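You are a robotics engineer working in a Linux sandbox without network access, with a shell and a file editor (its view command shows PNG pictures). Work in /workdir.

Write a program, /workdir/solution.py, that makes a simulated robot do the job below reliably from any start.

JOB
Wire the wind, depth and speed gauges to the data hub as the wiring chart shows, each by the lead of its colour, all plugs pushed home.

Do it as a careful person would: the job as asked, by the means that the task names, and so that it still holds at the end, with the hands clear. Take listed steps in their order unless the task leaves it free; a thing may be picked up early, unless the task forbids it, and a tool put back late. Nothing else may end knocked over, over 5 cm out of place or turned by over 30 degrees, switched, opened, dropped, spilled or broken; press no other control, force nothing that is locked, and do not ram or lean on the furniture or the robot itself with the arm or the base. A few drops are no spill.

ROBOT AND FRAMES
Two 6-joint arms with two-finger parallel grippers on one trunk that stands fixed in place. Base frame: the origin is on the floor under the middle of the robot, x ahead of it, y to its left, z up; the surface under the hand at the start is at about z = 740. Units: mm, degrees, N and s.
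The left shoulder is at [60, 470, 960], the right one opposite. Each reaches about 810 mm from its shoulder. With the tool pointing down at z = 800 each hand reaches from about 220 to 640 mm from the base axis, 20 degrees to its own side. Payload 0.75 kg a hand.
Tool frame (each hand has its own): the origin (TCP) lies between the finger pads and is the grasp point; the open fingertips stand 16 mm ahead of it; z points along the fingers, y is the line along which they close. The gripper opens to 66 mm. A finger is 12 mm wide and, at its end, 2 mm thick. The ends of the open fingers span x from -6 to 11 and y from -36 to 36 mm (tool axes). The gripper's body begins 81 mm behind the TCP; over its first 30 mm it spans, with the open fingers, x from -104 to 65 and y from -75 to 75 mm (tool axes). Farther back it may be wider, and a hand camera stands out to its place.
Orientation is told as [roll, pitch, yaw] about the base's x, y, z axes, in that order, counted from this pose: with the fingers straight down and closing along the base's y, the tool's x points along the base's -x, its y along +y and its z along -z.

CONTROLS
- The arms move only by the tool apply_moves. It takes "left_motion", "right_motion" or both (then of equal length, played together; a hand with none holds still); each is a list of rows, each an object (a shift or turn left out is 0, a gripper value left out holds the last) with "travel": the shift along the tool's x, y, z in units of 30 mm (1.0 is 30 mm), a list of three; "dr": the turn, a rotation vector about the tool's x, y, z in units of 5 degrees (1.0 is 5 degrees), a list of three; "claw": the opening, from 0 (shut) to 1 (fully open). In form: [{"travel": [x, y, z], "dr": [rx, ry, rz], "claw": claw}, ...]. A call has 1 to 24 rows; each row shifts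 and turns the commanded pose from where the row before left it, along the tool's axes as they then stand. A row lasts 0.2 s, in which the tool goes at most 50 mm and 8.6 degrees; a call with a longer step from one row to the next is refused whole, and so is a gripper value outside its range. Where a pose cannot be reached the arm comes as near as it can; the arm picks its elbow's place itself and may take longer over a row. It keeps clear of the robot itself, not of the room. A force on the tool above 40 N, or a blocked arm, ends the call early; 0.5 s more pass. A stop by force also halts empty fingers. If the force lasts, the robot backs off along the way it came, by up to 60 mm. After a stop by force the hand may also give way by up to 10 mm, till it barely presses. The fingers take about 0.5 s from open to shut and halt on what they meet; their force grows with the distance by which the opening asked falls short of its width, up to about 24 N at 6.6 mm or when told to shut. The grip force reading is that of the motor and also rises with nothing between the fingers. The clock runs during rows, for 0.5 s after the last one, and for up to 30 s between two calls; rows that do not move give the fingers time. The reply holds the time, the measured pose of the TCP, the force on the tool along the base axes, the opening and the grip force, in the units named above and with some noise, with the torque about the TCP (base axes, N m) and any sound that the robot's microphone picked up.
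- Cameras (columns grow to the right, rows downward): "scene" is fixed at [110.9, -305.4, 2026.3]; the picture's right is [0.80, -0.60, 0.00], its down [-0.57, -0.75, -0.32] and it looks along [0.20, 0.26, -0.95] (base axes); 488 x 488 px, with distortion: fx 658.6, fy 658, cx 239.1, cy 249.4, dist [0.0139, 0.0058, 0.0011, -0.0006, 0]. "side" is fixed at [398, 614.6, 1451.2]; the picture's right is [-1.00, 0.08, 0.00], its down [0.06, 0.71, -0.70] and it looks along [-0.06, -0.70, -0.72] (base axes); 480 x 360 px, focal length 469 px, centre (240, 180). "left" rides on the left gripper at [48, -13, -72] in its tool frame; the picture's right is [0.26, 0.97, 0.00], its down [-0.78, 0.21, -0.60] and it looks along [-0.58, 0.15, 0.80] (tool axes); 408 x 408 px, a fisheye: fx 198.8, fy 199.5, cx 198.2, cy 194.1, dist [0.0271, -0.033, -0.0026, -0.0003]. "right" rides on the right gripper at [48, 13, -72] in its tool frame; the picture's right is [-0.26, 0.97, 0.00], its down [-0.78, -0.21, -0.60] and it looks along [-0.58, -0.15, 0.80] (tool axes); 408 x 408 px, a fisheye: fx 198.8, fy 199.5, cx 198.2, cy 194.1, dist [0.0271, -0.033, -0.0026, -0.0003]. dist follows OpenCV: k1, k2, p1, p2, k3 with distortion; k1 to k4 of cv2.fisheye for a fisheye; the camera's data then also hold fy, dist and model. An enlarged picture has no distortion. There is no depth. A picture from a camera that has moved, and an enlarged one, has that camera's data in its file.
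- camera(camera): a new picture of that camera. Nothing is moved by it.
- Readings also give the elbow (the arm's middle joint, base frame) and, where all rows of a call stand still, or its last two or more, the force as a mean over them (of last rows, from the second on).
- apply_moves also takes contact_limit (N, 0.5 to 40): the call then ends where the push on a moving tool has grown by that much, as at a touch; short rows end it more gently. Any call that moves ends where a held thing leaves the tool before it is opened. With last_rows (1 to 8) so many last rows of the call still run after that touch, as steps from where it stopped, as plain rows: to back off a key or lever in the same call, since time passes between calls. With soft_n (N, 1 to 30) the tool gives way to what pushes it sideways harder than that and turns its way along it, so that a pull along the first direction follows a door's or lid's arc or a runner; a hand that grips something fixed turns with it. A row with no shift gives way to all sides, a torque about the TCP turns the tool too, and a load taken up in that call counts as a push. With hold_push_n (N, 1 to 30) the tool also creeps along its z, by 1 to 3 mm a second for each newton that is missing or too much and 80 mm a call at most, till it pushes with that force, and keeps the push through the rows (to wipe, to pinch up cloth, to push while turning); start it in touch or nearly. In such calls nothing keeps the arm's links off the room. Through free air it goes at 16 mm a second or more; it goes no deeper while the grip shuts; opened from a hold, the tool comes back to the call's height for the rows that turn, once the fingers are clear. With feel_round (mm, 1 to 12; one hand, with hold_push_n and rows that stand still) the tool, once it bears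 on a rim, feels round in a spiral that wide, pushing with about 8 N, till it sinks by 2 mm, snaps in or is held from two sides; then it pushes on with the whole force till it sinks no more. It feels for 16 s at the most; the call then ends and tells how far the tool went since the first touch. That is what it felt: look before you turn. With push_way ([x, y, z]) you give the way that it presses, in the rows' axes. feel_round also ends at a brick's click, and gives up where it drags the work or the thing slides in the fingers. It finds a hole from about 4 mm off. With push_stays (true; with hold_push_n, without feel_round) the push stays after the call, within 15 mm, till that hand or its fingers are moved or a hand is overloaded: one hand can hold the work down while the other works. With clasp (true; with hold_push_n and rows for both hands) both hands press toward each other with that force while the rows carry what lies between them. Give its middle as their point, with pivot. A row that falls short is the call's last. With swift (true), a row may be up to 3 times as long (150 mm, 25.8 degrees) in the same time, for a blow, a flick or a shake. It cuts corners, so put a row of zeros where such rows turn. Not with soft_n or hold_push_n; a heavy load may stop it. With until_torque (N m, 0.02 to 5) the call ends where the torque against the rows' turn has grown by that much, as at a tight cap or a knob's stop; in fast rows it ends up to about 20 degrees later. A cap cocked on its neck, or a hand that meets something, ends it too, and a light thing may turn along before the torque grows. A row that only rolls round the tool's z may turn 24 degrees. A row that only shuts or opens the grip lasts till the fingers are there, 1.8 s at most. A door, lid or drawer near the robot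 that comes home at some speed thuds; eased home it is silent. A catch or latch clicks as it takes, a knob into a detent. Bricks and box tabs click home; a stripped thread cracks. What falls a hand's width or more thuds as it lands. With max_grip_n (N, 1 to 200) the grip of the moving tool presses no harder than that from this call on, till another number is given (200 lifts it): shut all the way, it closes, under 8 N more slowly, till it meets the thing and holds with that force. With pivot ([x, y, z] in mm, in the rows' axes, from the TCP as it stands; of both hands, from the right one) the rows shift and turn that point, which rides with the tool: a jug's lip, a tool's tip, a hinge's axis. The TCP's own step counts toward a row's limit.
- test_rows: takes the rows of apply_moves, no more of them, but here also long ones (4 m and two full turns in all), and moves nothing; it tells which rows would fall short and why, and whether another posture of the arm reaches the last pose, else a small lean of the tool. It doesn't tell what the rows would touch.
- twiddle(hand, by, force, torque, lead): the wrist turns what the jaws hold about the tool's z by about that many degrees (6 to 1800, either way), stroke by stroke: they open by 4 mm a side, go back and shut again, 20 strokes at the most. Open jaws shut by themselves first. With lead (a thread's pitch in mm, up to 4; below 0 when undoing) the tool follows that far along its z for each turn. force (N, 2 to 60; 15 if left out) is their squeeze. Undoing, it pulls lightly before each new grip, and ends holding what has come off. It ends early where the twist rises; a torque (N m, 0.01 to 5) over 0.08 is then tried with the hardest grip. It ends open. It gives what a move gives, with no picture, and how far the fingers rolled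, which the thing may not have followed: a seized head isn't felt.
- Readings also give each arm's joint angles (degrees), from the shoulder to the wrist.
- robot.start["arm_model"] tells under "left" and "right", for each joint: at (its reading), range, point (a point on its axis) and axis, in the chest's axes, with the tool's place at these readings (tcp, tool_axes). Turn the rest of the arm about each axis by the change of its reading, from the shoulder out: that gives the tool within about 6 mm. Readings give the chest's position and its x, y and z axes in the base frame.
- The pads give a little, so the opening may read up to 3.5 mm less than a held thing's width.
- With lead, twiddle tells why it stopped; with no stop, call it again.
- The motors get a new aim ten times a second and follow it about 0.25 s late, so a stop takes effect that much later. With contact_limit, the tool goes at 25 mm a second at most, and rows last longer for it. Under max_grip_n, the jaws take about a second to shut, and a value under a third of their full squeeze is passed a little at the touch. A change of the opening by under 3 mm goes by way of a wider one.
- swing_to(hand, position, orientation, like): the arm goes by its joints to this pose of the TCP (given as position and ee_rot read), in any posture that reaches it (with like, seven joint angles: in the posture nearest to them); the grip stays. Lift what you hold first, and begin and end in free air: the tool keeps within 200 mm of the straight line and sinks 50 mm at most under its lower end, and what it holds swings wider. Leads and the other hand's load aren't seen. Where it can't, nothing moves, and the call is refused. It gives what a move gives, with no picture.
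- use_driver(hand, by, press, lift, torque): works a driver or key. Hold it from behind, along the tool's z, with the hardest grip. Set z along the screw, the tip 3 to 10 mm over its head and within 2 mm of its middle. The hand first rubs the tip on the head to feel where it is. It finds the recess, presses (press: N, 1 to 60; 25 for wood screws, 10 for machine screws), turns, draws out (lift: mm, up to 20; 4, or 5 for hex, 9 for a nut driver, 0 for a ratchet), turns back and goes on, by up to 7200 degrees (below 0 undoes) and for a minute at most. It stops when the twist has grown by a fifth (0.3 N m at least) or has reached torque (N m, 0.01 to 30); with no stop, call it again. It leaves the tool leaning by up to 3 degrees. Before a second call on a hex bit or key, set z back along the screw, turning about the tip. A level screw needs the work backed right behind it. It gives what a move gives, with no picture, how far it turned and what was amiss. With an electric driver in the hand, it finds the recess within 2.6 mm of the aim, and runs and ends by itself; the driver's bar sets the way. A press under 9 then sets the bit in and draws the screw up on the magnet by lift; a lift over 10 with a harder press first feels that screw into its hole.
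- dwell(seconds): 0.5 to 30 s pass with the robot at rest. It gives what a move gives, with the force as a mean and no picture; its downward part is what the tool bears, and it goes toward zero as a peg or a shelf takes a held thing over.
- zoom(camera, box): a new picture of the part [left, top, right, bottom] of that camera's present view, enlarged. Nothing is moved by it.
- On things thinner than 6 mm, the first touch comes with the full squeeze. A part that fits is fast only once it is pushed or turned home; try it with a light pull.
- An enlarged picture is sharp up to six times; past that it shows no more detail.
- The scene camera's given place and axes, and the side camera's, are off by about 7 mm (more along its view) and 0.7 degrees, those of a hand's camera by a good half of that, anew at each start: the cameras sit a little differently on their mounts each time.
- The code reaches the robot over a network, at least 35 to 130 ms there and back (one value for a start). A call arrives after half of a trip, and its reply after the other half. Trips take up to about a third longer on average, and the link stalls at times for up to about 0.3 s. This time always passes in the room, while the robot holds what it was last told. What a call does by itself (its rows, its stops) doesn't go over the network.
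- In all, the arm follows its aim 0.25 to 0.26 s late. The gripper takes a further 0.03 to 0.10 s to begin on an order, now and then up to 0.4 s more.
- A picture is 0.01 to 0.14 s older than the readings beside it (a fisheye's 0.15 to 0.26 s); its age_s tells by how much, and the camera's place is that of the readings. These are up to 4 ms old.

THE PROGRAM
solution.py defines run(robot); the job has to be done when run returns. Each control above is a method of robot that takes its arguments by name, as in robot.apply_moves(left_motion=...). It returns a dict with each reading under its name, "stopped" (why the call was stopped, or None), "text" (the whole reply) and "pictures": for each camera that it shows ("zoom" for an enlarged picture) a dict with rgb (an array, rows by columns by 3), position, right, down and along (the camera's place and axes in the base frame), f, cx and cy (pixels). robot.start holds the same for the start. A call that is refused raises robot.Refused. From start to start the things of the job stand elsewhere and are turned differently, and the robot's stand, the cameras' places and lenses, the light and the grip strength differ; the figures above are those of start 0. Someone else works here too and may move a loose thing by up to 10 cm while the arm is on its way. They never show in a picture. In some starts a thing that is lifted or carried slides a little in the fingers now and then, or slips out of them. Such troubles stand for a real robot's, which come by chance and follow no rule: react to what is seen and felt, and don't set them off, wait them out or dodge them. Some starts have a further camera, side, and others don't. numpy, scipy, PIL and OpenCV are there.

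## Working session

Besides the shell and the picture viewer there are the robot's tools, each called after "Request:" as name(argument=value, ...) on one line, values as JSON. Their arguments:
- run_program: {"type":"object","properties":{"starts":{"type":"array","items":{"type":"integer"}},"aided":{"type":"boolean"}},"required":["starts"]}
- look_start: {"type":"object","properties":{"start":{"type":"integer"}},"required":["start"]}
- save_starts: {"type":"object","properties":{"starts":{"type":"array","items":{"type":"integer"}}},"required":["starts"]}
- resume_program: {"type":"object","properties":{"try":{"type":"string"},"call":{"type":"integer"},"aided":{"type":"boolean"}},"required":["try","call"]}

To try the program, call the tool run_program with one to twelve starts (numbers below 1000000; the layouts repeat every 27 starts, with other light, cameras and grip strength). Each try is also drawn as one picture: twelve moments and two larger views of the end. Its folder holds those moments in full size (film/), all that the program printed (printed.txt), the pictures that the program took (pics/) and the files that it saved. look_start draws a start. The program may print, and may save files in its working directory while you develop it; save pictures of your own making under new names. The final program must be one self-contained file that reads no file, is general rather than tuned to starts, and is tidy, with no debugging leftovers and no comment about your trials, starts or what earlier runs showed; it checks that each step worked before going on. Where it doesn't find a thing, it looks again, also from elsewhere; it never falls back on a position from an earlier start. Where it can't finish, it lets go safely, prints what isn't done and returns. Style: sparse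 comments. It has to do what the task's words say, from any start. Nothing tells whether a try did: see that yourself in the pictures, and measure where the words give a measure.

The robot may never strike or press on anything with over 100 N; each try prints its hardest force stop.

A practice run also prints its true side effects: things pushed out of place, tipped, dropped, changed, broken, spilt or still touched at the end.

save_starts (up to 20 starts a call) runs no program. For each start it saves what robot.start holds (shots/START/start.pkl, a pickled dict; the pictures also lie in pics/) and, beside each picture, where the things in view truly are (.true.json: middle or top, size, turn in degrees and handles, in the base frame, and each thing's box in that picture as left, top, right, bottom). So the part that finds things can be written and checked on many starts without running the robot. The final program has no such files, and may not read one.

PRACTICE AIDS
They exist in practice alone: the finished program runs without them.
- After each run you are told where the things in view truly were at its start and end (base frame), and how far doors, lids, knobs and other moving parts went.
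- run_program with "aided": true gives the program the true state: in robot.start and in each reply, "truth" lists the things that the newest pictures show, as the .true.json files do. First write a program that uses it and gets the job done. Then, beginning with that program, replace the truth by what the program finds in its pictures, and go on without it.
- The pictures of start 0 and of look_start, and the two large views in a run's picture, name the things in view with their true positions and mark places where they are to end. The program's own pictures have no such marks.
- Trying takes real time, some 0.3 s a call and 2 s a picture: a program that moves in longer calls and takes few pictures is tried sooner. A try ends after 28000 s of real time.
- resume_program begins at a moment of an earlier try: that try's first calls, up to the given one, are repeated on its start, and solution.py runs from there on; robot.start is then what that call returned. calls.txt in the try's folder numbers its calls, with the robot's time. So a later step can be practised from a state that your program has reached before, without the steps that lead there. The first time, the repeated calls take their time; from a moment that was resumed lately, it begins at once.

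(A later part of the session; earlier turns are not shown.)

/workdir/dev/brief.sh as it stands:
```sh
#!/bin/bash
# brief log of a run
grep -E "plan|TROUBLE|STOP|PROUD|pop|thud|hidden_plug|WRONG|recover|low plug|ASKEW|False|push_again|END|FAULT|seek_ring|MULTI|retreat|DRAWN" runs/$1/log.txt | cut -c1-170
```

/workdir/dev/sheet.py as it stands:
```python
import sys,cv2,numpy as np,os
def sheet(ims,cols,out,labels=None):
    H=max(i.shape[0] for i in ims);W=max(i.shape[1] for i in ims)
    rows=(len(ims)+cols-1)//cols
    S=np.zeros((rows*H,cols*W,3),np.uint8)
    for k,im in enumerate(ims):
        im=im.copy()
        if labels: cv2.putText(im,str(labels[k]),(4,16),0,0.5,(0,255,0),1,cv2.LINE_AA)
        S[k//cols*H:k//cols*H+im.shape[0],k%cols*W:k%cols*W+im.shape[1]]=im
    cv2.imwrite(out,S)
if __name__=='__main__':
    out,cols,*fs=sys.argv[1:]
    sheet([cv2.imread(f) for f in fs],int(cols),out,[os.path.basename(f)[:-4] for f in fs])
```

View /workdir/tmp/s.png

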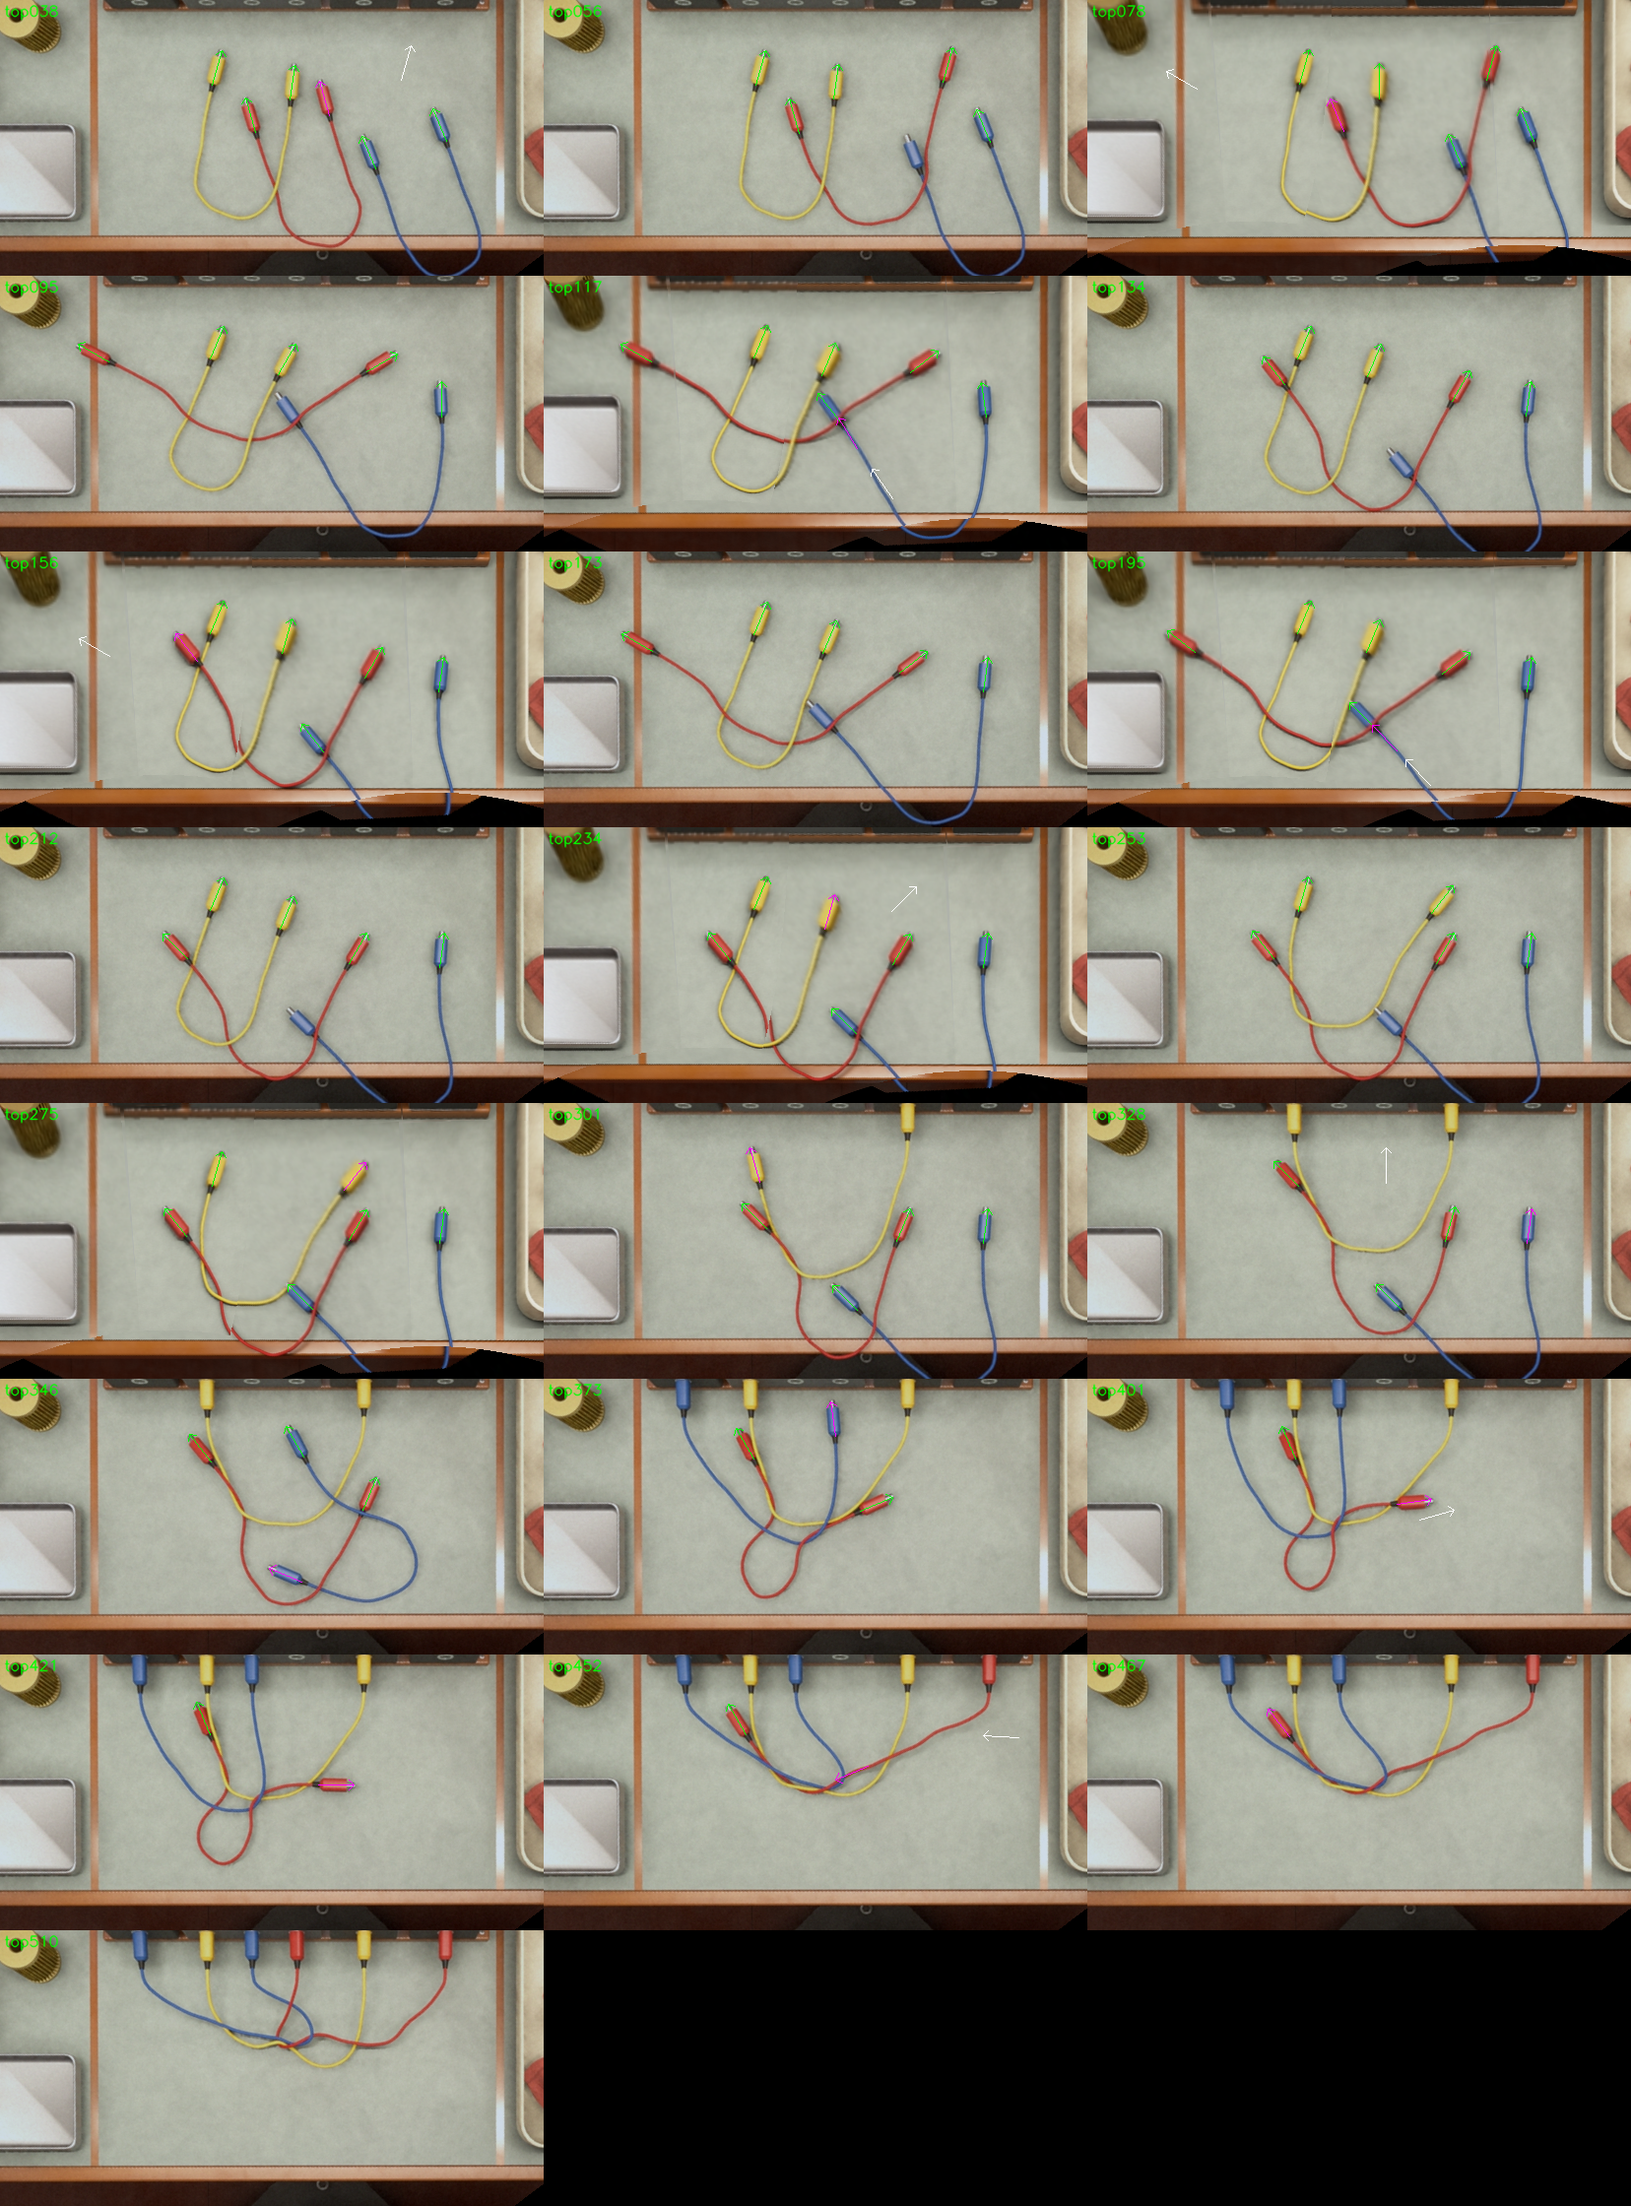

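Request:
run_program(starts=[1012,1013,1014,1015,1016,1017,1018,1019,1020,1021,1022,1023])

```text
start 1012: the program ran to its end; ended at 690 s after 479 calls; force stops 0; side effects: blue data lead a on the floor; picture: runs/036_start1012/film.png
truly, at the start (base frame, mm): yellow lead middle [341.0, 165.0, 743.0]; yellow plug middle [407.0, 268.0, 748.0], turned -56.0 degrees; yellow plug middle [461.0, 189.0, 748.0], turned -56.0 degrees; red lead middle [322.0, 49.0, 744.0]; red plug middle [422.0, 117.0, 748.0], turned -77.0 degrees; red plug middle [444.0, 28.0, 748.0], turned -79.0 degrees; blue lead middle [357.0, -2.0, 743.0]; blue plug middle [474.0, -37.0, 748.0], turned -129.0 degrees; blue plug middle [414.0, -112.0, 748.0], turned -126.0 degrees; scrap tray middle [320.0, 385.0, 752.0], turned -90.0 degrees; red t-shirt middle [365.0, -359.0, 767.0], its own corners (two of the hem, then the upper outer ends) [[393.0, -372.0, 746.0], [404.0, -349.0, 746.0], [354.0, -267.0, 745.0], [458.0, -435.0, 745.0]], the middle of its top edge [351.0, -403.0, 745.0], 25% lying open; new filter element middle [500.0, 378.0, 776.0], turned -90.0 degrees; washing basket middle [488.0, -348.0, 765.0], turned -90.0 degrees; yellow t-shirt middle [593.0, -342.0, 778.0], its own corners (two of the hem, then the upper outer ends) [[610.0, -320.0, 745.0], [602.0, -371.0, 746.0], [630.0, -424.0, 745.0], [543.0, -294.0, 745.0]], the middle of its top edge [596.0, -371.0, 811.0], 18% lying open; wiring chart middle [724.0, 93.0, 873.0], turned -93.0 degrees
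truly, at the end (base frame, mm): yellow lead middle [405.0, 59.0, 761.0]; yellow plug middle [508.0, 157.0, 782.0], turned -90.0 degrees; yellow plug middle [508.0, -35.0, 782.0], turned -89.0 degrees; red lead middle [403.0, -44.0, 760.0]; red plug middle [508.0, 48.0, 782.0], turned -90.0 degrees; red plug middle [507.0, -135.0, 782.0], turned -90.0 degrees; blue lead middle [287.0, 144.0, 20.0]; blue plug middle [239.0, 249.0, 8.0], turned 48.0 degrees; blue plug middle [159.0, 105.0, 55.0], turned 97.0 degrees; tee bolt middle [419.0, 607.0, 807.0], turned -140.0 degrees; clogged filter element middle [305.0, 585.0, 776.0], turned -90.0 degrees; red t-shirt middle [365.0, -359.0, 767.0], its own corners (two of the hem, then the upper outer ends) [[393.0, -372.0, 746.0], [404.0, -349.0, 746.0], [354.0, -267.0, 745.0], [458.0, -435.0, 745.0]], the middle of its top edge [351.0, -403.0, 745.0], 25% lying open; scrap tray middle [320.0, 385.0, 752.0], turned -90.0 degrees; new filter element middle [500.0, 378.0, 776.0], turned -90.0 degrees; washing basket middle [488.0, -348.0, 765.0], turned -90.0 degrees; yellow t-shirt middle [593.0, -342.0, 778.0], its own corners (two of the hem, then the upper outer ends) [[610.0, -320.0, 745.0], [602.0, -371.0, 746.0], [630.0, -424.0, 745.0], [543.0, -294.0, 745.0]], the middle of its top edge [596.0, -371.0, 811.0], 18% lying open
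Gave up: no hand can get at a loose plug.
Not done: the blue lead isn't home in its gauge.
Not done: the blue lead isn't home in the hub.
calls 479 troubles 0

start 1013: the program ran to its end; ended at 499 s after 303 calls; force stops 0; side effects: none; picture: runs/036_start1013/film.png
truly, at the start (base frame, mm): yellow lead middle [300.0, 192.0, 743.0]; yellow plug middle [419.0, 222.0, 748.0], turned -99.0 degrees; yellow plug middle [404.0, 127.0, 748.0], turned -99.0 degrees; red lead middle [292.0, 28.0, 743.0]; red plug middle [412.0, 56.0, 748.0], turned -100.0 degrees; red plug middle [395.0, -39.0, 748.0], turned -100.0 degrees; blue lead middle [266.0, -185.0, 743.0]; blue plug middle [351.0, -97.0, 748.0], turned -67.0 degrees; blue plug middle [388.0, -185.0, 748.0], turned -67.0 degrees; scrap tray middle [320.0, 335.0, 752.0], turned -90.0 degrees; new filter element middle [500.0, 328.0, 776.0], turned -90.0 degrees; red t-shirt middle [365.0, -409.0, 767.0], its own corners (two of the hem, then the upper outer ends) [[393.0, -422.0, 746.0], [404.0, -399.0, 746.0], [354.0, -317.0, 745.0], [458.0, -485.0, 745.0]], the middle of its top edge [351.0, -453.0, 745.0], 25% lying open; wiring chart middle [723.0, 43.0, 873.0], turned -91.0 degrees
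truly, at the end (base frame, mm): yellow lead middle [404.0, 12.0, 760.0]; yellow plug middle [507.0, 107.0, 782.0], turned -90.0 degrees; yellow plug middle [507.0, -85.0, 782.0], turned -90.0 degrees; red lead middle [403.0, -95.0, 759.0]; red plug middle [508.0, -3.0, 781.0], turned -89.0 degrees; red plug middle [508.0, -185.0, 782.0], turned -90.0 degrees; blue lead middle [399.0, 121.0, 760.0]; blue plug middle [508.0, 190.0, 782.0], turned -90.0 degrees; blue plug middle [507.0, 52.0, 782.0], turned -89.0 degrees; tee bolt middle [419.0, 557.0, 807.0], turned -140.0 degrees; clogged filter element middle [305.0, 535.0, 776.0], turned -90.0 degrees; red t-shirt middle [365.0, -409.0, 767.0], its own corners (two of the hem, then the upper outer ends) [[393.0, -422.0, 746.0], [404.0, -399.0, 746.0], [354.0, -317.0, 745.0], [458.0, -485.0, 745.0]], the middle of its top edge [351.0, -453.0, 745.0], 25% lying open; scrap tray middle [320.0, 335.0, 752.0], turned -90.0 degrees; washing basket middle [488.0, -398.0, 765.0], turned -90.0 degrees; new filter element middle [500.0, 328.0, 776.0], turned -90.0 degrees; filter lid middle [520.0, 662.0, 776.0], turned -90.0 degrees
calls 303 troubles 0

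start 1014: the program ran to its end; ended at 407 s after 245 calls; force stops 0; side effects: none; picture: runs/036_start1014/film.png
truly, at the start (base frame, mm): yellow lead middle [301.0, 51.0, 743.0]; yellow plug middle [381.0, 144.0, 748.0], turned -64.0 degrees; yellow plug middle [423.0, 58.0, 748.0], turned -64.0 degrees; red lead middle [341.0, -84.0, 743.0]; red plug middle [449.0, -24.0, 748.0], turned -84.0 degrees; red plug middle [459.0, -120.0, 748.0], turned -84.0 degrees; blue lead middle [285.0, -191.0, 743.0]; blue plug middle [406.0, -168.0, 748.0], turned -102.0 degrees; blue plug middle [386.0, -262.0, 748.0], turned -102.0 degrees; scrap tray middle [320.0, 285.0, 752.0], turned -90.0 degrees; new filter element middle [500.0, 278.0, 776.0], turned -90.0 degrees
truly, at the end (base frame, mm): yellow lead middle [405.0, -39.0, 760.0]; yellow plug middle [508.0, 58.0, 782.0], turned -90.0 degrees; yellow plug middle [508.0, -135.0, 781.0], turned -91.0 degrees; red lead middle [404.0, -143.0, 760.0]; red plug middle [508.0, -52.0, 782.0], turned -90.0 degrees; red plug middle [508.0, -235.0, 782.0], turned -90.0 degrees; blue lead middle [399.0, 71.0, 761.0]; blue plug middle [508.0, 140.0, 782.0], turned -89.0 degrees; blue plug middle [508.0, 3.0, 782.0], turned -90.0 degrees; clogged filter element middle [305.0, 485.0, 776.0], turned -90.0 degrees; red t-shirt middle [365.0, -459.0, 767.0], its own corners (two of the hem, then the upper outer ends) [[393.0, -472.0, 746.0], [404.0, -449.0, 746.0], [354.0, -367.0, 745.0], [458.0, -535.0, 745.0]], the middle of its top edge [351.0, -503.0, 745.0], 25% lying open; washing basket middle [488.0, -448.0, 765.0], turned -90.0 degrees; scrap tray middle [320.0, 285.0, 752.0], turned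 -90.0 degrees; filter lid middle [520.0, 612.0, 776.0], turned -90.0 degrees; new filter element middle [500.0, 278.0, 776.0], turned -90.0 degrees; yellow t-shirt middle [593.0, -442.0, 778.0], its own corners (two of the hem, then the upper outer ends) [[610.0, -420.0, 745.0], [602.0, -471.0, 746.0], [630.0, -524.0, 745.0], [543.0, -394.0, 745.0]], the middle of its top edge [596.0, -471.0, 811.0], 18% lying open
calls 245 troubles 0

start 1015: the program ran to its end; ended at 833 s after 625 calls; force stops 0; side effects: none; picture: runs/036_start1015/film.png
truly, at the start (base frame, mm): yellow lead middle [326.0, 114.0, 743.0]; yellow plug middle [423.0, 189.0, 748.0], turned -75.0 degrees; yellow plug middle [447.0, 97.0, 748.0], turned -75.0 degrees; red lead middle [334.0, -31.0, 743.0]; red plug middle [433.0, 41.0, 748.0], turned -77.0 degrees; red plug middle [455.0, -53.0, 748.0], turned -77.0 degrees; blue lead middle [345.0, -173.0, 743.0]; blue plug middle [466.0, -195.0, 748.0], turned -123.0 degrees; blue plug middle [413.0, -275.0, 748.0], turned -123.0 degrees; scrap tray middle [320.0, 285.0, 752.0], turned -90.0 degrees; new filter element middle [500.0, 278.0, 776.0], turned -90.0 degrees; red t-shirt middle [365.0, -459.0, 767.0], its own corners (two of the hem, then the upper outer ends) [[393.0, -472.0, 746.0], [404.0, -449.0, 746.0], [354.0, -367.0, 745.0], [458.0, -534.0, 745.0]], the middle of its top edge [351.0, -502.0, 745.0], 25% lying open; tee bolt middle [419.0, 508.0, 807.0], turned -140.0 degrees; clogged filter element middle [305.0, 485.0, 776.0], turned -90.0 degrees
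truly, at the end (base frame, mm): yellow lead middle [404.0, -40.0, 760.0]; yellow plug middle [507.0, 57.0, 781.0], turned -90.0 degrees; yellow plug middle [508.0, -135.0, 783.0], turned -90.0 degrees; red lead middle [403.0, -143.0, 761.0]; red plug middle [508.0, -52.0, 781.0], turned -91.0 degrees; red plug middle [508.0, -235.0, 782.0], turned -91.0 degrees; blue lead middle [399.0, 70.0, 761.0]; blue plug middle [508.0, 140.0, 782.0], turned -90.0 degrees; blue plug middle [508.0, 3.0, 782.0], turned -90.0 degrees; tee bolt middle [419.0, 508.0, 807.0], turned -140.0 degrees; clogged filter element middle [305.0, 485.0, 776.0], turned -90.0 degrees; red t-shirt middle [365.0, -459.0, 767.0], its own corners (two of the hem, then the upper outer ends) [[393.0, -472.0, 746.0], [404.0, -449.0, 746.0], [354.0, -367.0, 745.0], [458.0, -534.0, 745.0]], the middle of its top edge [351.0, -502.0, 745.0], 25% lying open; washing basket middle [488.0, -448.0, 765.0], turned -90.0 degrees; scrap tray middle [320.0, 285.0, 752.0], turned -90.0 degrees; filter lid middle [520.0, 612.0, 776.0], turned -90.0 degrees; new filter element middle [500.0, 278.0, 776.0], turned -90.0 degrees
calls 625 troubles 2

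start 1016: the program ran to its end; ended at 533 s after 318 calls; force stops 0; side effects: none; picture: runs/036_start1016/film.png
truly, at the start (base frame, mm): yellow lead middle [357.0, 179.0, 743.0]; yellow plug middle [417.0, 286.0, 748.0], turned -53.0 degrees; yellow plug middle [475.0, 210.0, 748.0], turned -53.0 degrees; red lead middle [353.0, 39.0, 743.0]; red plug middle [429.0, 136.0, 748.0], turned -61.0 degrees; red plug middle [476.0, 52.0, 748.0], turned -61.0 degrees; blue lead middle [304.0, -49.0, 745.0]; blue plug middle [428.0, -61.0, 748.0], turned -116.0 degrees; blue plug middle [380.0, -144.0, 748.0], turned -119.0 degrees; scrap tray middle [320.0, 385.0, 752.0], turned -90.0 degrees; new filter element middle [500.0, 378.0, 776.0], turned -90.0 degrees; red t-shirt middle [365.0, -359.0, 767.0], its own corners (two of the hem, then the upper outer ends) [[393.0, -372.0, 746.0], [404.0, -349.0, 746.0], [354.0, -267.0, 745.0], [458.0, -435.0, 745.0]], the middle of its top edge [351.0, -403.0, 745.0], 25% lying open
truly, at the end (base frame, mm): yellow lead middle [405.0, 61.0, 760.0]; yellow plug middle [508.0, 157.0, 782.0], turned -89.0 degrees; yellow plug middle [508.0, -35.0, 782.0], turned -90.0 degrees; red lead middle [403.0, -43.0, 760.0]; red plug middle [508.0, 47.0, 782.0], turned -89.0 degrees; red plug middle [507.0, -135.0, 782.0], turned -90.0 degrees; blue lead middle [399.0, 170.0, 761.0]; blue plug middle [508.0, 240.0, 782.0], turned -90.0 degrees; blue plug middle [508.0, 102.0, 782.0], turned -90.0 degrees; tee bolt middle [419.0, 607.0, 807.0], turned -140.0 degrees; clogged filter element middle [305.0, 585.0, 776.0], turned -90.0 degrees; red t-shirt middle [365.0, -359.0, 767.0], its own corners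 (two of the hem, then the upper outer ends) [[393.0, -372.0, 746.0], [404.0, -349.0, 746.0], [354.0, -267.0, 745.0], [458.0, -435.0, 745.0]], the middle of its top edge [351.0, -403.0, 745.0], 25% lying open; scrap tray middle [320.0, 385.0, 752.0], turned -90.0 degrees; new filter element middle [500.0, 378.0, 776.0], turned -90.0 degrees; washing basket middle [488.0, -348.0, 765.0], turned -90.0 degrees; yellow t-shirt middle [593.0, -342.0, 778.0], its own corners (two of the hem, then the upper outer ends) [[610.0, -320.0, 745.0], [602.0, -371.0, 746.0], [630.0, -424.0, 745.0], [543.0, -294.0, 745.0]], the middle of its top edge [596.0, -371.0, 811.0], 18% lying open
calls 318 troubles 1

start 1017: the program ran to its end; ended at 506 s after 313 calls; force stops 0; side effects: none; picture: runs/036_start1017/film.png
truly, at the start (base frame, mm): yellow lead middle [311.0, 229.0, 743.0]; yellow plug middle [442.0, 229.0, 748.0], turned -123.0 degrees; yellow plug middle [389.0, 149.0, 748.0], turned -123.0 degrees; red lead middle [306.0, -48.0, 743.0]; red plug middle [388.0, 43.0, 748.0], turned -65.0 degrees; red plug middle [429.0, -44.0, 748.0], turned -65.0 degrees; blue lead middle [299.0, -131.0, 745.0]; blue plug middle [416.0, -92.0, 748.0], turned -93.0 degrees; blue plug middle [408.0, -187.0, 748.0], turned -96.0 degrees; scrap tray middle [320.0, 335.0, 752.0], turned -90.0 degrees; new filter element middle [500.0, 328.0, 776.0], turned -90.0 degrees; red t-shirt middle [365.0, -409.0, 767.0], its own corners (two of the hem, then the upper outer ends) [[393.0, -422.0, 746.0], [404.0, -399.0, 746.0], [354.0, -317.0, 745.0], [458.0, -484.0, 745.0]], the middle of its top edge [351.0, -452.0, 745.0], 25% lying open
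truly, at the end (base frame, mm): yellow lead middle [406.0, 0.0, 762.0]; yellow plug middle [508.0, 107.0, 783.0], turned -89.0 degrees; yellow plug middle [508.0, -85.0, 781.0], turned -90.0 degrees; red lead middle [403.0, -92.0, 760.0]; red plug middle [508.0, -2.0, 782.0], turned -90.0 degrees; red plug middle [507.0, -184.0, 782.0], turned -91.0 degrees; blue lead middle [399.0, 122.0, 761.0]; blue plug middle [508.0, 190.0, 782.0], turned -90.0 degrees; blue plug middle [508.0, 52.0, 782.0], turned -89.0 degrees; tee bolt middle [419.0, 558.0, 807.0], turned -140.0 degrees; clogged filter element middle [305.0, 535.0, 776.0], turned -90.0 degrees; red t-shirt middle [365.0, -409.0, 767.0], its own corners (two of the hem, then the upper outer ends) [[393.0, -422.0, 746.0], [404.0, -399.0, 746.0], [354.0, -317.0, 745.0], [458.0, -484.0, 745.0]], the middle of its top edge [351.0, -452.0, 745.0], 25% lying open; scrap tray middle [320.0, 335.0, 752.0], turned -90.0 degrees; washing basket middle [488.0, -398.0, 765.0], turned -90.0 degrees; new filter element middle [500.0, 328.0, 776.0], turned -90.0 degrees; filter lid middle [520.0, 662.0, 776.0], turned -90.0 degrees
calls 313 troubles 0

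start 1018: the program ran to its end; ended at 489 s after 300 calls; force stops 0; side effects: none; picture: runs/036_start1018/film.png
truly, at the start (base frame, mm): yellow lead middle [350.0, 117.0, 743.0]; yellow plug middle [456.0, 179.0, 748.0], turned -83.0 degrees; yellow plug middle [468.0, 84.0, 748.0], turned -83.0 degrees; red lead middle [332.0, -37.0, 743.0]; red plug middle [428.0, 39.0, 748.0], turned -75.0 degrees; red plug middle [454.0, -54.0, 748.0], turned -75.0 degrees; blue lead middle [253.0, -53.0, 744.0]; blue plug middle [371.0, -23.0, 748.0], turned -97.0 degrees; blue plug middle [358.0, -117.0, 748.0], turned -99.0 degrees; red t-shirt middle [365.0, -409.0, 767.0], its own corners (two of the hem, then the upper outer ends) [[393.0, -422.0, 746.0], [404.0, -399.0, 746.0], [354.0, -317.0, 745.0], [458.0, -485.0, 745.0]], the middle of its top edge [351.0, -453.0, 745.0], 25% lying open; scrap tray middle [320.0, 335.0, 752.0], turned -90.0 degrees; new filter element middle [500.0, 328.0, 776.0], turned -90.0 degrees; washing basket middle [488.0, -398.0, 765.0], turned -90.0 degrees; yellow t-shirt middle [593.0, -392.0, 778.0], its own corners (two of the hem, then the upper outer ends) [[610.0, -370.0, 745.0], [602.0, -421.0, 746.0], [630.0, -474.0, 745.0], [543.0, -344.0, 745.0]], the middle of its top edge [596.0, -421.0, 811.0], 18% lying open
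truly, at the end (base frame, mm): yellow lead middle [405.0, 10.0, 761.0]; yellow plug middle [508.0, 107.0, 783.0], turned -89.0 degrees; yellow plug middle [508.0, -85.0, 782.0], turned -90.0 degrees; red lead middle [404.0, -93.0, 760.0]; red plug middle [508.0, -2.0, 781.0], turned -91.0 degrees; red plug middle [508.0, -185.0, 782.0], turned -90.0 degrees; blue lead middle [399.0, 121.0, 760.0]; blue plug middle [508.0, 190.0, 781.0], turned -89.0 degrees; blue plug middle [508.0, 53.0, 782.0], turned -90.0 degrees; clogged filter element middle [305.0, 535.0, 776.0], turned -90.0 degrees; red t-shirt middle [365.0, -409.0, 767.0], its own corners (two of the hem, then the upper outer ends) [[393.0, -422.0, 746.0], [404.0, -399.0, 746.0], [354.0, -317.0, 745.0], [458.0, -485.0, 745.0]], the middle of its top edge [351.0, -453.0, 745.0], 25% lying open; scrap tray middle [320.0, 335.0, 752.0], turned -90.0 degrees; new filter element middle [500.0, 328.0, 776.0], turned -90.0 degrees; washing basket middle [488.0, -398.0, 765.0], turned -90.0 degrees; filter lid middle [520.0, 662.0, 776.0], turned -90.0 degrees; yellow t-shirt middle [593.0, -392.0, 778.0], its own corners (two of the hem, then the upper outer ends) [[610.0, -370.0, 745.0], [602.0, -421.0, 746.0], [630.0, -474.0, 745.0], [543.0, -344.0, 745.0]], the middle of its top edge [596.0, -421.0, 811.0], 18% lying open
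calls 300 troubles 2

start 1019: the program ran to its end; ended at 447 s after 270 calls; force stops 0; side effects: none; picture: runs/036_start1019/film.png
truly, at the start (base frame, mm): yellow lead middle [307.0, 203.0, 743.0]; yellow plug middle [423.0, 240.0, 748.0], turned -91.0 degrees; yellow plug middle [418.0, 152.0, 748.0], turned -95.0 degrees; red lead middle [326.0, 80.0, 743.0]; red plug middle [451.0, 76.0, 748.0], turned -109.0 degrees; red plug middle [408.0, -9.0, 748.0], turned -115.0 degrees; blue lead middle [353.0, -138.0, 743.0]; blue plug middle [475.0, -155.0, 748.0], turned -121.0 degrees; blue plug middle [426.0, -238.0, 748.0], turned -121.0 degrees; red t-shirt middle [365.0, -409.0, 767.0], its own corners (two of the hem, then the upper outer ends) [[393.0, -422.0, 746.0], [404.0, -399.0, 746.0], [354.0, -317.0, 745.0], [458.0, -485.0, 745.0]], the middle of its top edge [351.0, -453.0, 745.0], 25% lying open; washing basket middle [488.0, -398.0, 765.0], turned -90.0 degrees; scrap tray middle [320.0, 335.0, 752.0], turned -90.0 degrees; yellow t-shirt middle [593.0, -392.0, 778.0], its own corners (two of the hem, then the upper outer ends) [[610.0, -370.0, 745.0], [602.0, -421.0, 746.0], [630.0, -474.0, 745.0], [543.0, -344.0, 745.0]], the middle of its top edge [596.0, -421.0, 811.0], 18% lying open; wiring chart middle [726.0, 0.0, 873.0], turned -90.0 degrees; new filter element middle [500.0, 328.0, 776.0], turned -90.0 degrees
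truly, at the end (base frame, mm): yellow lead middle [405.0, 11.0, 761.0]; yellow plug middle [508.0, 107.0, 782.0], turned -89.0 degrees; yellow plug middle [508.0, -85.0, 782.0], turned -90.0 degrees; red lead middle [404.0, -95.0, 760.0]; red plug middle [508.0, -3.0, 782.0], turned -89.0 degrees; red plug middle [508.0, -185.0, 782.0], turned -89.0 degrees; blue lead middle [398.0, 120.0, 761.0]; blue plug middle [507.0, 190.0, 782.0], turned -89.0 degrees; blue plug middle [508.0, 52.0, 782.0], turned -89.0 degrees; tee bolt middle [419.0, 557.0, 807.0], turned -140.0 degrees; clogged filter element middle [305.0, 535.0, 776.0], turned -90.0 degrees; red t-shirt middle [365.0, -409.0, 767.0], its own corners (two of the hem, then the upper outer ends) [[393.0, -422.0, 746.0], [404.0, -399.0, 746.0], [354.0, -317.0, 745.0], [458.0, -485.0, 745.0]], the middle of its top edge [351.0, -453.0, 745.0], 25% lying open; scrap tray middle [320.0, 335.0, 752.0], turned -90.0 degrees; washing basket middle [488.0, -398.0, 765.0], turned -90.0 degrees; new filter element middle [500.0, 328.0, 776.0], turned -90.0 degrees; filter lid middle [520.0, 662.0, 776.0], turned -90.0 degrees
calls 270 troubles 0

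start 1020: the program ran to its end; ended at 509 s after 288 calls; force stops 0; side effects: none; picture: runs/036_start1020/film.png
truly, at the start (base frame, mm): yellow lead middle [307.0, 315.0, 743.0]; yellow plug middle [430.0, 321.0, 748.0], turned -110.0 degrees; yellow plug middle [396.0, 231.0, 748.0], turned -110.0 degrees; red lead middle [321.0, 157.0, 743.0]; red plug middle [444.0, 160.0, 748.0], turned -111.0 degrees; red plug middle [409.0, 71.0, 748.0], turned -111.0 degrees; blue lead middle [349.0, 8.0, 743.0]; blue plug middle [469.0, -20.0, 748.0], turned -126.0 degrees; blue plug middle [413.0, -97.0, 748.0], turned -126.0 degrees; red t-shirt middle [365.0, -309.0, 767.0], its own corners (two of the hem, then the upper outer ends) [[393.0, -322.0, 746.0], [404.0, -299.0, 746.0], [354.0, -217.0, 745.0], [458.0, -384.0, 745.0]], the middle of its top edge [351.0, -352.0, 745.0], 25% lying open; washing basket middle [488.0, -298.0, 765.0], turned -90.0 degrees
truly, at the end (base frame, mm): yellow lead middle [405.0, 111.0, 760.0]; yellow plug middle [508.0, 208.0, 782.0], turned -90.0 degrees; yellow plug middle [508.0, 15.0, 782.0], turned -89.0 degrees; red lead middle [403.0, 6.0, 760.0]; red plug middle [508.0, 98.0, 782.0], turned -90.0 degrees; red plug middle [507.0, -85.0, 782.0], turned -90.0 degrees; blue lead middle [399.0, 220.0, 760.0]; blue plug middle [508.0, 290.0, 782.0], turned -90.0 degrees; blue plug middle [508.0, 153.0, 782.0], turned -90.0 degrees; scrap tray middle [320.0, 435.0, 752.0], turned -90.0 degrees; tee bolt middle [419.0, 658.0, 807.0], turned -140.0 degrees; new filter element middle [500.0, 428.0, 776.0], turned -90.0 degrees; clogged filter element middle [305.0, 635.0, 776.0], turned -90.0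 degrees; red t-shirt middle [365.0, -309.0, 767.0], its own corners (two of the hem, then the upper outer ends) [[393.0, -322.0, 746.0], [404.0, -299.0, 746.0], [354.0, -217.0, 745.0], [458.0, -384.0, 745.0]], the middle of its top edge [351.0, -352.0, 745.0], 25% lying open; washing basket middle [488.0, -298.0, 765.0], turned -90.0 degrees; yellow t-shirt middle [593.0, -291.0, 778.0], its own corners (two of the hem, then the upper outer ends) [[610.0, -269.0, 745.0], [602.0, -321.0, 746.0], [630.0, -374.0, 745.0], [543.0, -244.0, 745.0]], the middle of its top edge [596.0, -321.0, 811.0], 18% lying open
calls 288 troubles 0

start 1021: the program ran to its end; ended at 512 s after 302 calls; force stops 0; side effects: none; picture: runs/036_start1021/film.png
truly, at the start (base frame, mm): yellow lead middle [327.0, 205.0, 743.0]; yellow plug middle [439.0, 256.0, 748.0], turned -88.0 degrees; yellow plug middle [442.0, 160.0, 748.0], turned -88.0 degrees; red lead middle [298.0, -39.0, 743.0]; red plug middle [399.0, 31.0, 748.0], turned -79.0 degrees; red plug middle [419.0, -63.0, 748.0], turned -78.0 degrees; blue lead middle [300.0, -88.0, 744.0]; blue plug middle [400.0, -15.0, 748.0], turned -76.0 degrees; blue plug middle [421.0, -109.0, 748.0], turned -77.0 degrees; scrap tray middle [320.0, 335.0, 752.0], turned -90.0 degrees; new filter element middle [500.0, 328.0, 776.0], turned -90.0 degrees; red t-shirt middle [365.0, -409.0, 767.0], its own corners (two of the hem, then the upper outer ends) [[393.0, -422.0, 746.0], [404.0, -399.0, 746.0], [354.0, -317.0, 745.0], [458.0, -485.0, 745.0]], the middle of its top edge [351.0, -453.0, 745.0], 25% lying open
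truly, at the end (base frame, mm): yellow lead middle [405.0, 12.0, 760.0]; yellow plug middle [507.0, 108.0, 782.0], turned -91.0 degrees; yellow plug middle [508.0, -85.0, 782.0], turned -90.0 degrees; red lead middle [404.0, -96.0, 760.0]; red plug middle [508.0, -3.0, 781.0], turned -90.0 degrees; red plug middle [508.0, -185.0, 782.0], turned -89.0 degrees; blue lead middle [399.0, 121.0, 761.0]; blue plug middle [507.0, 190.0, 782.0], turned -90.0 degrees; blue plug middle [508.0, 52.0, 781.0], turned -90.0 degrees; tee bolt middle [419.0, 557.0, 807.0], turned -140.0 degrees; clogged filter element middle [305.0, 535.0, 776.0], turned -90.0 degrees; red t-shirt middle [365.0, -409.0, 767.0], its own corners (two of the hem, then the upper outer ends) [[393.0, -422.0, 746.0], [404.0, -399.0, 746.0], [354.0, -317.0, 745.0], [458.0, -485.0, 745.0]], the middle of its top edge [351.0, -453.0, 745.0], 25% lying open; scrap tray middle [320.0, 335.0, 752.0], turned -90.0 degrees; washing basket middle [488.0, -398.0, 765.0], turned -90.0 degrees; new filter element middle [500.0, 328.0, 776.0], turned -90.0 degrees; yellow t-shirt middle [593.0, -392.0, 778.0], its own corners (two of the hem, then the upper outer ends) [[610.0, -370.0, 745.0], [602.0, -421.0, 746.0], [630.0, -474.0, 745.0], [543.0, -344.0, 745.0]], the middle of its top edge [596.0, -421.0, 811.0], 18% lying open
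calls 302 troubles 0

start 1022: the program ran to its end; ended at 460 s after 276 calls; force stops 0; side effects: none; picture: runs/036_start1022/film.png
truly, at the start (base frame, mm): yellow lead middle [308.0, 131.0, 743.0]; yellow plug middle [391.0, 221.0, 748.0], turned -65.0 degrees; yellow plug middle [431.0, 134.0, 748.0], turned -65.0 degrees; red lead middle [357.0, -22.0, 743.0]; red plug middle [461.0, 43.0, 748.0], turned -81.0 degrees; red plug middle [476.0, -51.0, 748.0], turned -81.0 degrees; blue lead middle [328.0, -185.0, 743.0]; blue plug middle [403.0, -87.0, 748.0], turned -60.0 degrees; blue plug middle [451.0, -171.0, 748.0], turned -60.0 degrees; new filter element middle [500.0, 328.0, 776.0], turned -90.0 degrees; scrap tray middle [320.0, 335.0, 752.0], turned -90.0 degrees; red t-shirt middle [365.0, -409.0, 767.0], its own corners (two of the hem, then the upper outer ends) [[393.0, -422.0, 746.0], [404.0, -399.0, 746.0], [354.0, -317.0, 745.0], [458.0, -484.0, 745.0]], the middle of its top edge [351.0, -452.0, 745.0], 25% lying open; washing basket middle [488.0, -398.0, 765.0], turned -90.0 degrees; tee bolt middle [419.0, 558.0, 807.0], turned -140.0 degrees; wiring chart middle [720.0, -22.0, 873.0], turned -89.0 degrees; clogged filter element middle [305.0, 535.0, 776.0], turned -90.0 degrees
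truly, at the end (base frame, mm): yellow lead middle [405.0, 12.0, 761.0]; yellow plug middle [508.0, 108.0, 782.0], turned -90.0 degrees; yellow plug middle [509.0, -85.0, 782.0], turned -90.0 degrees; red lead middle [403.0, -93.0, 760.0]; red plug middle [508.0, -2.0, 782.0], turned -90.0 degrees; red plug middle [507.0, -185.0, 782.0], turned -90.0 degrees; blue lead middle [399.0, 121.0, 760.0]; blue plug middle [508.0, 190.0, 782.0], turned -89.0 degrees; blue plug middle [508.0, 53.0, 781.0], turned -90.0 degrees; tee bolt middle [419.0, 558.0, 807.0], turned -140.0 degrees; clogged filter element middle [305.0, 535.0, 776.0], turned -90.0 degrees; red t-shirt middle [365.0, -409.0, 767.0], its own corners (two of the hem, then the upper outer ends) [[393.0, -422.0, 746.0], [404.0, -399.0, 746.0], [354.0, -317.0, 745.0], [458.0, -484.0, 745.0]], the middle of its top edge [351.0, -452.0, 745.0], 25% lying open; scrap tray middle [320.0, 335.0, 752.0], turned -90.0 degrees; new filter element middle [500.0, 328.0, 776.0], turned -90.0 degrees; washing basket middle [488.0, -398.0, 765.0], turned -90.0 degrees; yellow t-shirt middle [593.0, -391.0, 778.0], its own corners (two of the hem, then the upper outer ends) [[610.0, -369.0, 745.0], [602.0, -421.0, 746.0], [630.0, -474.0, 745.0], [543.0, -344.0, 745.0]], the middle of its top edge [596.0, -421.0, 811.0], 18% lying open
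calls 276 troubles 0

start 1023: the program ran to its end; ended at 444 s after 262 calls; force stops 0; side effects: none; picture: runs/036_start1023/film.png
truly, at the start (base frame, mm): yellow lead middle [309.0, 206.0, 743.0]; yellow plug middle [430.0, 231.0, 748.0], turned -101.0 degrees; yellow plug middle [411.0, 137.0, 748.0], turned -101.0 degrees; red lead middle [331.0, -41.0, 743.0]; red plug middle [421.0, 43.0, 748.0], turned -70.0 degrees; red plug middle [453.0, -47.0, 748.0], turned -70.0 degrees; blue lead middle [269.0, -188.0, 743.0]; blue plug middle [374.0, -124.0, 748.0], turned -82.0 degrees; blue plug middle [388.0, -219.0, 748.0], turned -82.0 degrees; scrap tray middle [320.0, 335.0, 752.0], turned -90.0 degrees; red t-shirt middle [365.0, -409.0, 767.0], its own corners (two of the hem, then the upper outer ends) [[393.0, -422.0, 746.0], [404.0, -399.0, 746.0], [354.0, -317.0, 745.0], [458.0, -485.0, 745.0]], the middle of its top edge [351.0, -453.0, 745.0], 25% lying open; new filter element middle [500.0, 328.0, 776.0], turned -90.0 degrees; washing basket middle [488.0, -398.0, 765.0], turned -90.0 degrees
truly, at the end (base frame, mm): yellow lead middle [405.0, 12.0, 761.0]; yellow plug middle [508.0, 107.0, 782.0], turned -90.0 degrees; yellow plug middle [508.0, -85.0, 783.0], turned -90.0 degrees; red lead middle [403.0, -94.0, 760.0]; red plug middle [507.0, -3.0, 782.0], turned -89.0 degrees; red plug middle [508.0, -185.0, 782.0], turned -91.0 degrees; blue lead middle [399.0, 121.0, 760.0]; blue plug middle [508.0, 190.0, 781.0], turned -89.0 degrees; blue plug middle [508.0, 52.0, 782.0], turned -89.0 degrees; tee bolt middle [419.0, 557.0, 807.0], turned -140.0 degrees; clogged filter element middle [305.0,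 535.0, 776.0], turned -90.0 degrees; red t-shirt middle [365.0, -409.0, 767.0], its own corners (two of the hem, then the upper outer ends) [[393.0, -422.0, 746.0], [404.0, -399.0, 746.0], [354.0, -317.0, 745.0], [458.0, -485.0, 745.0]], the middle of its top edge [351.0, -453.0, 745.0], 25% lying open; scrap tray middle [320.0, 335.0, 752.0], turned -90.0 degrees; washing basket middle [488.0, -398.0, 765.0], turned -90.0 degrees; new filter element middle [500.0, 328.0, 776.0], turned -90.0 degrees; filter lid middle [520.0, 662.0, 776.0], turned -90.0 degrees
calls 262 troubles 0
```

```bash
cd /workdir; for s in 1012 1015 1016 1018; do echo == $s; bash dev/brief.sh 036_start$s; done; grep -l DRAWN runs/036*/log.txt; cd runs/036_start1012; ls dbg/top*; python3 ../../dev/sheet.py ../../tmp/s.png 3 dbg/top*.png
```

```text
== 1012
[ 38   51] plan blue (-51,-139 h-37) -> 137.5: left pitch 25 ASIDE RELAY to (-230,-160 h-75)
[ 59   92] plan blue (-164,-167 h-37) -> 137.5: left pitch 15 ASIDE RELAY to (-210,155 h60)
[122  181] plan red (-190,-10 h-22) -> -237.5: left pitch 15 RELAY to (-210,-190 h-30)
[132  212]    SOUND heard: thud, thud
[184  273] plan red (-214,-184 h-30) -> -237.5: right pitch 25 roll 0
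[196  304] sight ring 0.67 tip [-33.4  -1.    1. ] apex [-19.2   0.   -7.6] pitch 23.3 shift [ 6.  -2.1 -0.2] tilt [ 1.1 -0.6  3. ] MULTI first 0.67 n 15
[255  378] plan red (-135,-15 h60) -> -55.0: left pitch 25 roll 0
[267  408] sight ring 0.69 tip [-37.1   5.1   1. ] apex [-20.2  -0.3  -7.6] pitch 24.1 shift [ 13.5 -10.7  -1.7] tilt [ 2.8 -2.6 -2.1] MULTI first 0.16 n 15
[328  482] plan yellow (-64,86 h23) -> -137.5: left pitch 25 roll -20
[403  587] plan yellow (-112,132 h68) -> 55.0: left pitch 25 roll 0
[479  690] hidden_plug blue []
[479  690] END
== 1015
[ 58   70] plan blue (-58,-198 h-30) -> 137.5: right pitch 15 ASIDE RELAY to (-220,35 h-30)
[ 97  126] plan blue (-194,-154 h-30) -> 0.0: right pitch 15 ASIDE RELAY to (-220,-235 h-45)
[134  176] plan red (-70,-55 h8) -> -237.5: right pitch 25 roll 0
[183  244] plan red (-89,30 h53) -> -55.0: right pitch 25 roll 0
[209  289] enter False [0. 0.] [0.7 2.3 2.4]
[248  336] plan yellow (-76,95 h15) -> -137.5: left pitch 15 RELAY to (-90,-10 h-15)
[286  387] plan yellow (-100,188 h23) -> 55.0: left pitch 25 roll 0
[314  430] enter False [0. 0.] [ 0.4 -3.3  0.8]
[323  442] enter False [0. 0.] [ 1.1 -3.8 -0.2]
[368  499] plan yellow (-89,-18 h-7) -> -137.5: right pitch 25 roll 0
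[417  565] plan blue (-216,-240 h-45) -> 0.0: right pitch 25 roll 10
[427  581]    STOP stopped in row 1 (right hand): the held thing left the tool; the commanded pose is now the measured one
[427  581] plug_in TROUBLE the right hand was stopped: stopped in row 1 (right hand): the held thing left the tool; the commanded pose is now the measured one
[430  584] recover 
[453  608] plan blue (-213,-231 h-37) -> 0.0: right pitch 15 RELAY to (-100,-10 h0)
[491  658] plan blue (-209,27 h15) -> 137.5: left pitch 25 roll 0
[538  718] plan blue (-99,-21 h-15) -> 0.0: left pitch 25 roll -10
[551  739]    low plug share 0.19
[551  739] sight TROUBLE the blue plug isn't in the fingers as it should be
[551  739] plug_in TROUBLE the blue plug isn't in the fingers as it should be
[555  746] recover 
[578  771] plan blue (-101,-11 h-22) -> 0.0: left pitch 25 roll -10
[625  833] END
== 1016
[ 38   50] plan blue (-98,-162 h-30) -> 137.5: left pitch 25 ASIDE RELAY to (-210,155 h60)
[ 49   75]    STOP stopped in row 8 (left hand): the held thing left the tool; the commanded pose is now the measured one
[ 49   75] put_down TROUBLE the left hand was stopped: stopped in row 8 (left hand): the held thing left the tool; the commanded pose is now the measured one
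[ 52   79] recover 
[ 55   84] plan blue (-98,-158 h-23) -> 137.5: left pitch 25 ASIDE RELAY to (-210,155 h60)
[ 74  122] plan blue (-160,-184 h-53) -> 0.0: left pitch 15 ASIDE RELAY to (-230,-160 h-75)
[ 93  159] plan red (-49,-50 h30) -> -237.5: left pitch 25 RELAY to (-70,-160 h-30)
[112  196] plan red (-95,32 h30) -> -55.0: left pitch 25 roll 0
[139  242] plan red (-74,-161 h-15) -> -237.5: right pitch 25 roll 0
[172  297] plan yellow (-48,108 h37) -> -137.5: left pitch 15 RELAY to (-100,-130 h-30)
[191  331] plan yellow (-106,181 h52) -> 55.0: left pitch 25 roll 0
[217  375] plan yellow (-103,-126 h-30) -> -137.5: right pitch 25 roll 0
[252  430] plan blue (-229,-156 h-60) -> 0.0: left pitch 25 roll 0
[283  479] plan blue (-208,152 h67) -> 137.5: left pitch 25 roll 0
[318  533] END
== 1018
[ 38   49] plan blue (-155,-76 h-7) -> 137.5: left pitch 15 ASIDE RELAY to (-110,170 h30)
[ 49   73]    STOP stopped in row 10 (left hand): the held thing left the tool; the commanded pose is now the measured one
[ 49   73] put_down TROUBLE the left hand was stopped: stopped in row 10 (left hand): the held thing left the tool; the commanded pose is now the measured one
[ 52   77] recover 
[ 55   81] plan blue (-146,-53 h0) -> 137.5: left pitch 15 ASIDE RELAY to (-100,170 h30)
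[ 74  117] plan blue (-208,-154 h-60) -> 0.0: left pitch 15 ASIDE RELAY to (-230,-130 h-60)
[ 93  153] plan red (-69,-105 h-7) -> -237.5: right pitch 25 roll 0
[124  204] plan red (-76,-14 h45) -> -55.0: right pitch 25 roll 10
[152  253] plan yellow (-56,31 h8) -> -137.5: left pitch 25 RELAY to (-70,-115 h-45)
[161  271]    STOP stopped in row 6 (left hand): the held thing left the tool; the commanded pose is now the measured one
[161  271] pick TROUBLE the left hand was stopped: stopped in row 6 (left hand): the held thing left the tool; the commanded pose is now the measured one
[164  274] recover 
[167  279] plan yellow (-58,31 h8) -> -137.5: left pitch 25 RELAY to (-70,-115 h-45)
[185  312] plan yellow (-68,128 h23) -> 55.0: left pitch 25 roll 0
[212  353] plan yellow (-65,-108 h-30) -> -137.5: right pitch 25 roll 0
[243  400] plan blue (-228,-122 h-67) -> 0.0: left pitch 25 roll 0
[274  449] plan blue (-103,169 h30) -> 137.5: left pitch 25 roll 0
[300  489] END
dbg/top038.png
dbg/top059.png
dbg/top078.png
dbg/top100.png
dbg/top122.png
dbg/top140.png
dbg/top162.png
dbg/top184.png
dbg/top211.png
dbg/top233.png
dbg/top255.png
dbg/top284.png
dbg/top306.png
dbg/top328.png
dbg/top359.png
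dbg/top381.png
dbg/top403.png
dbg/top435.png
dbg/top457.png
dbg/top479.png
```

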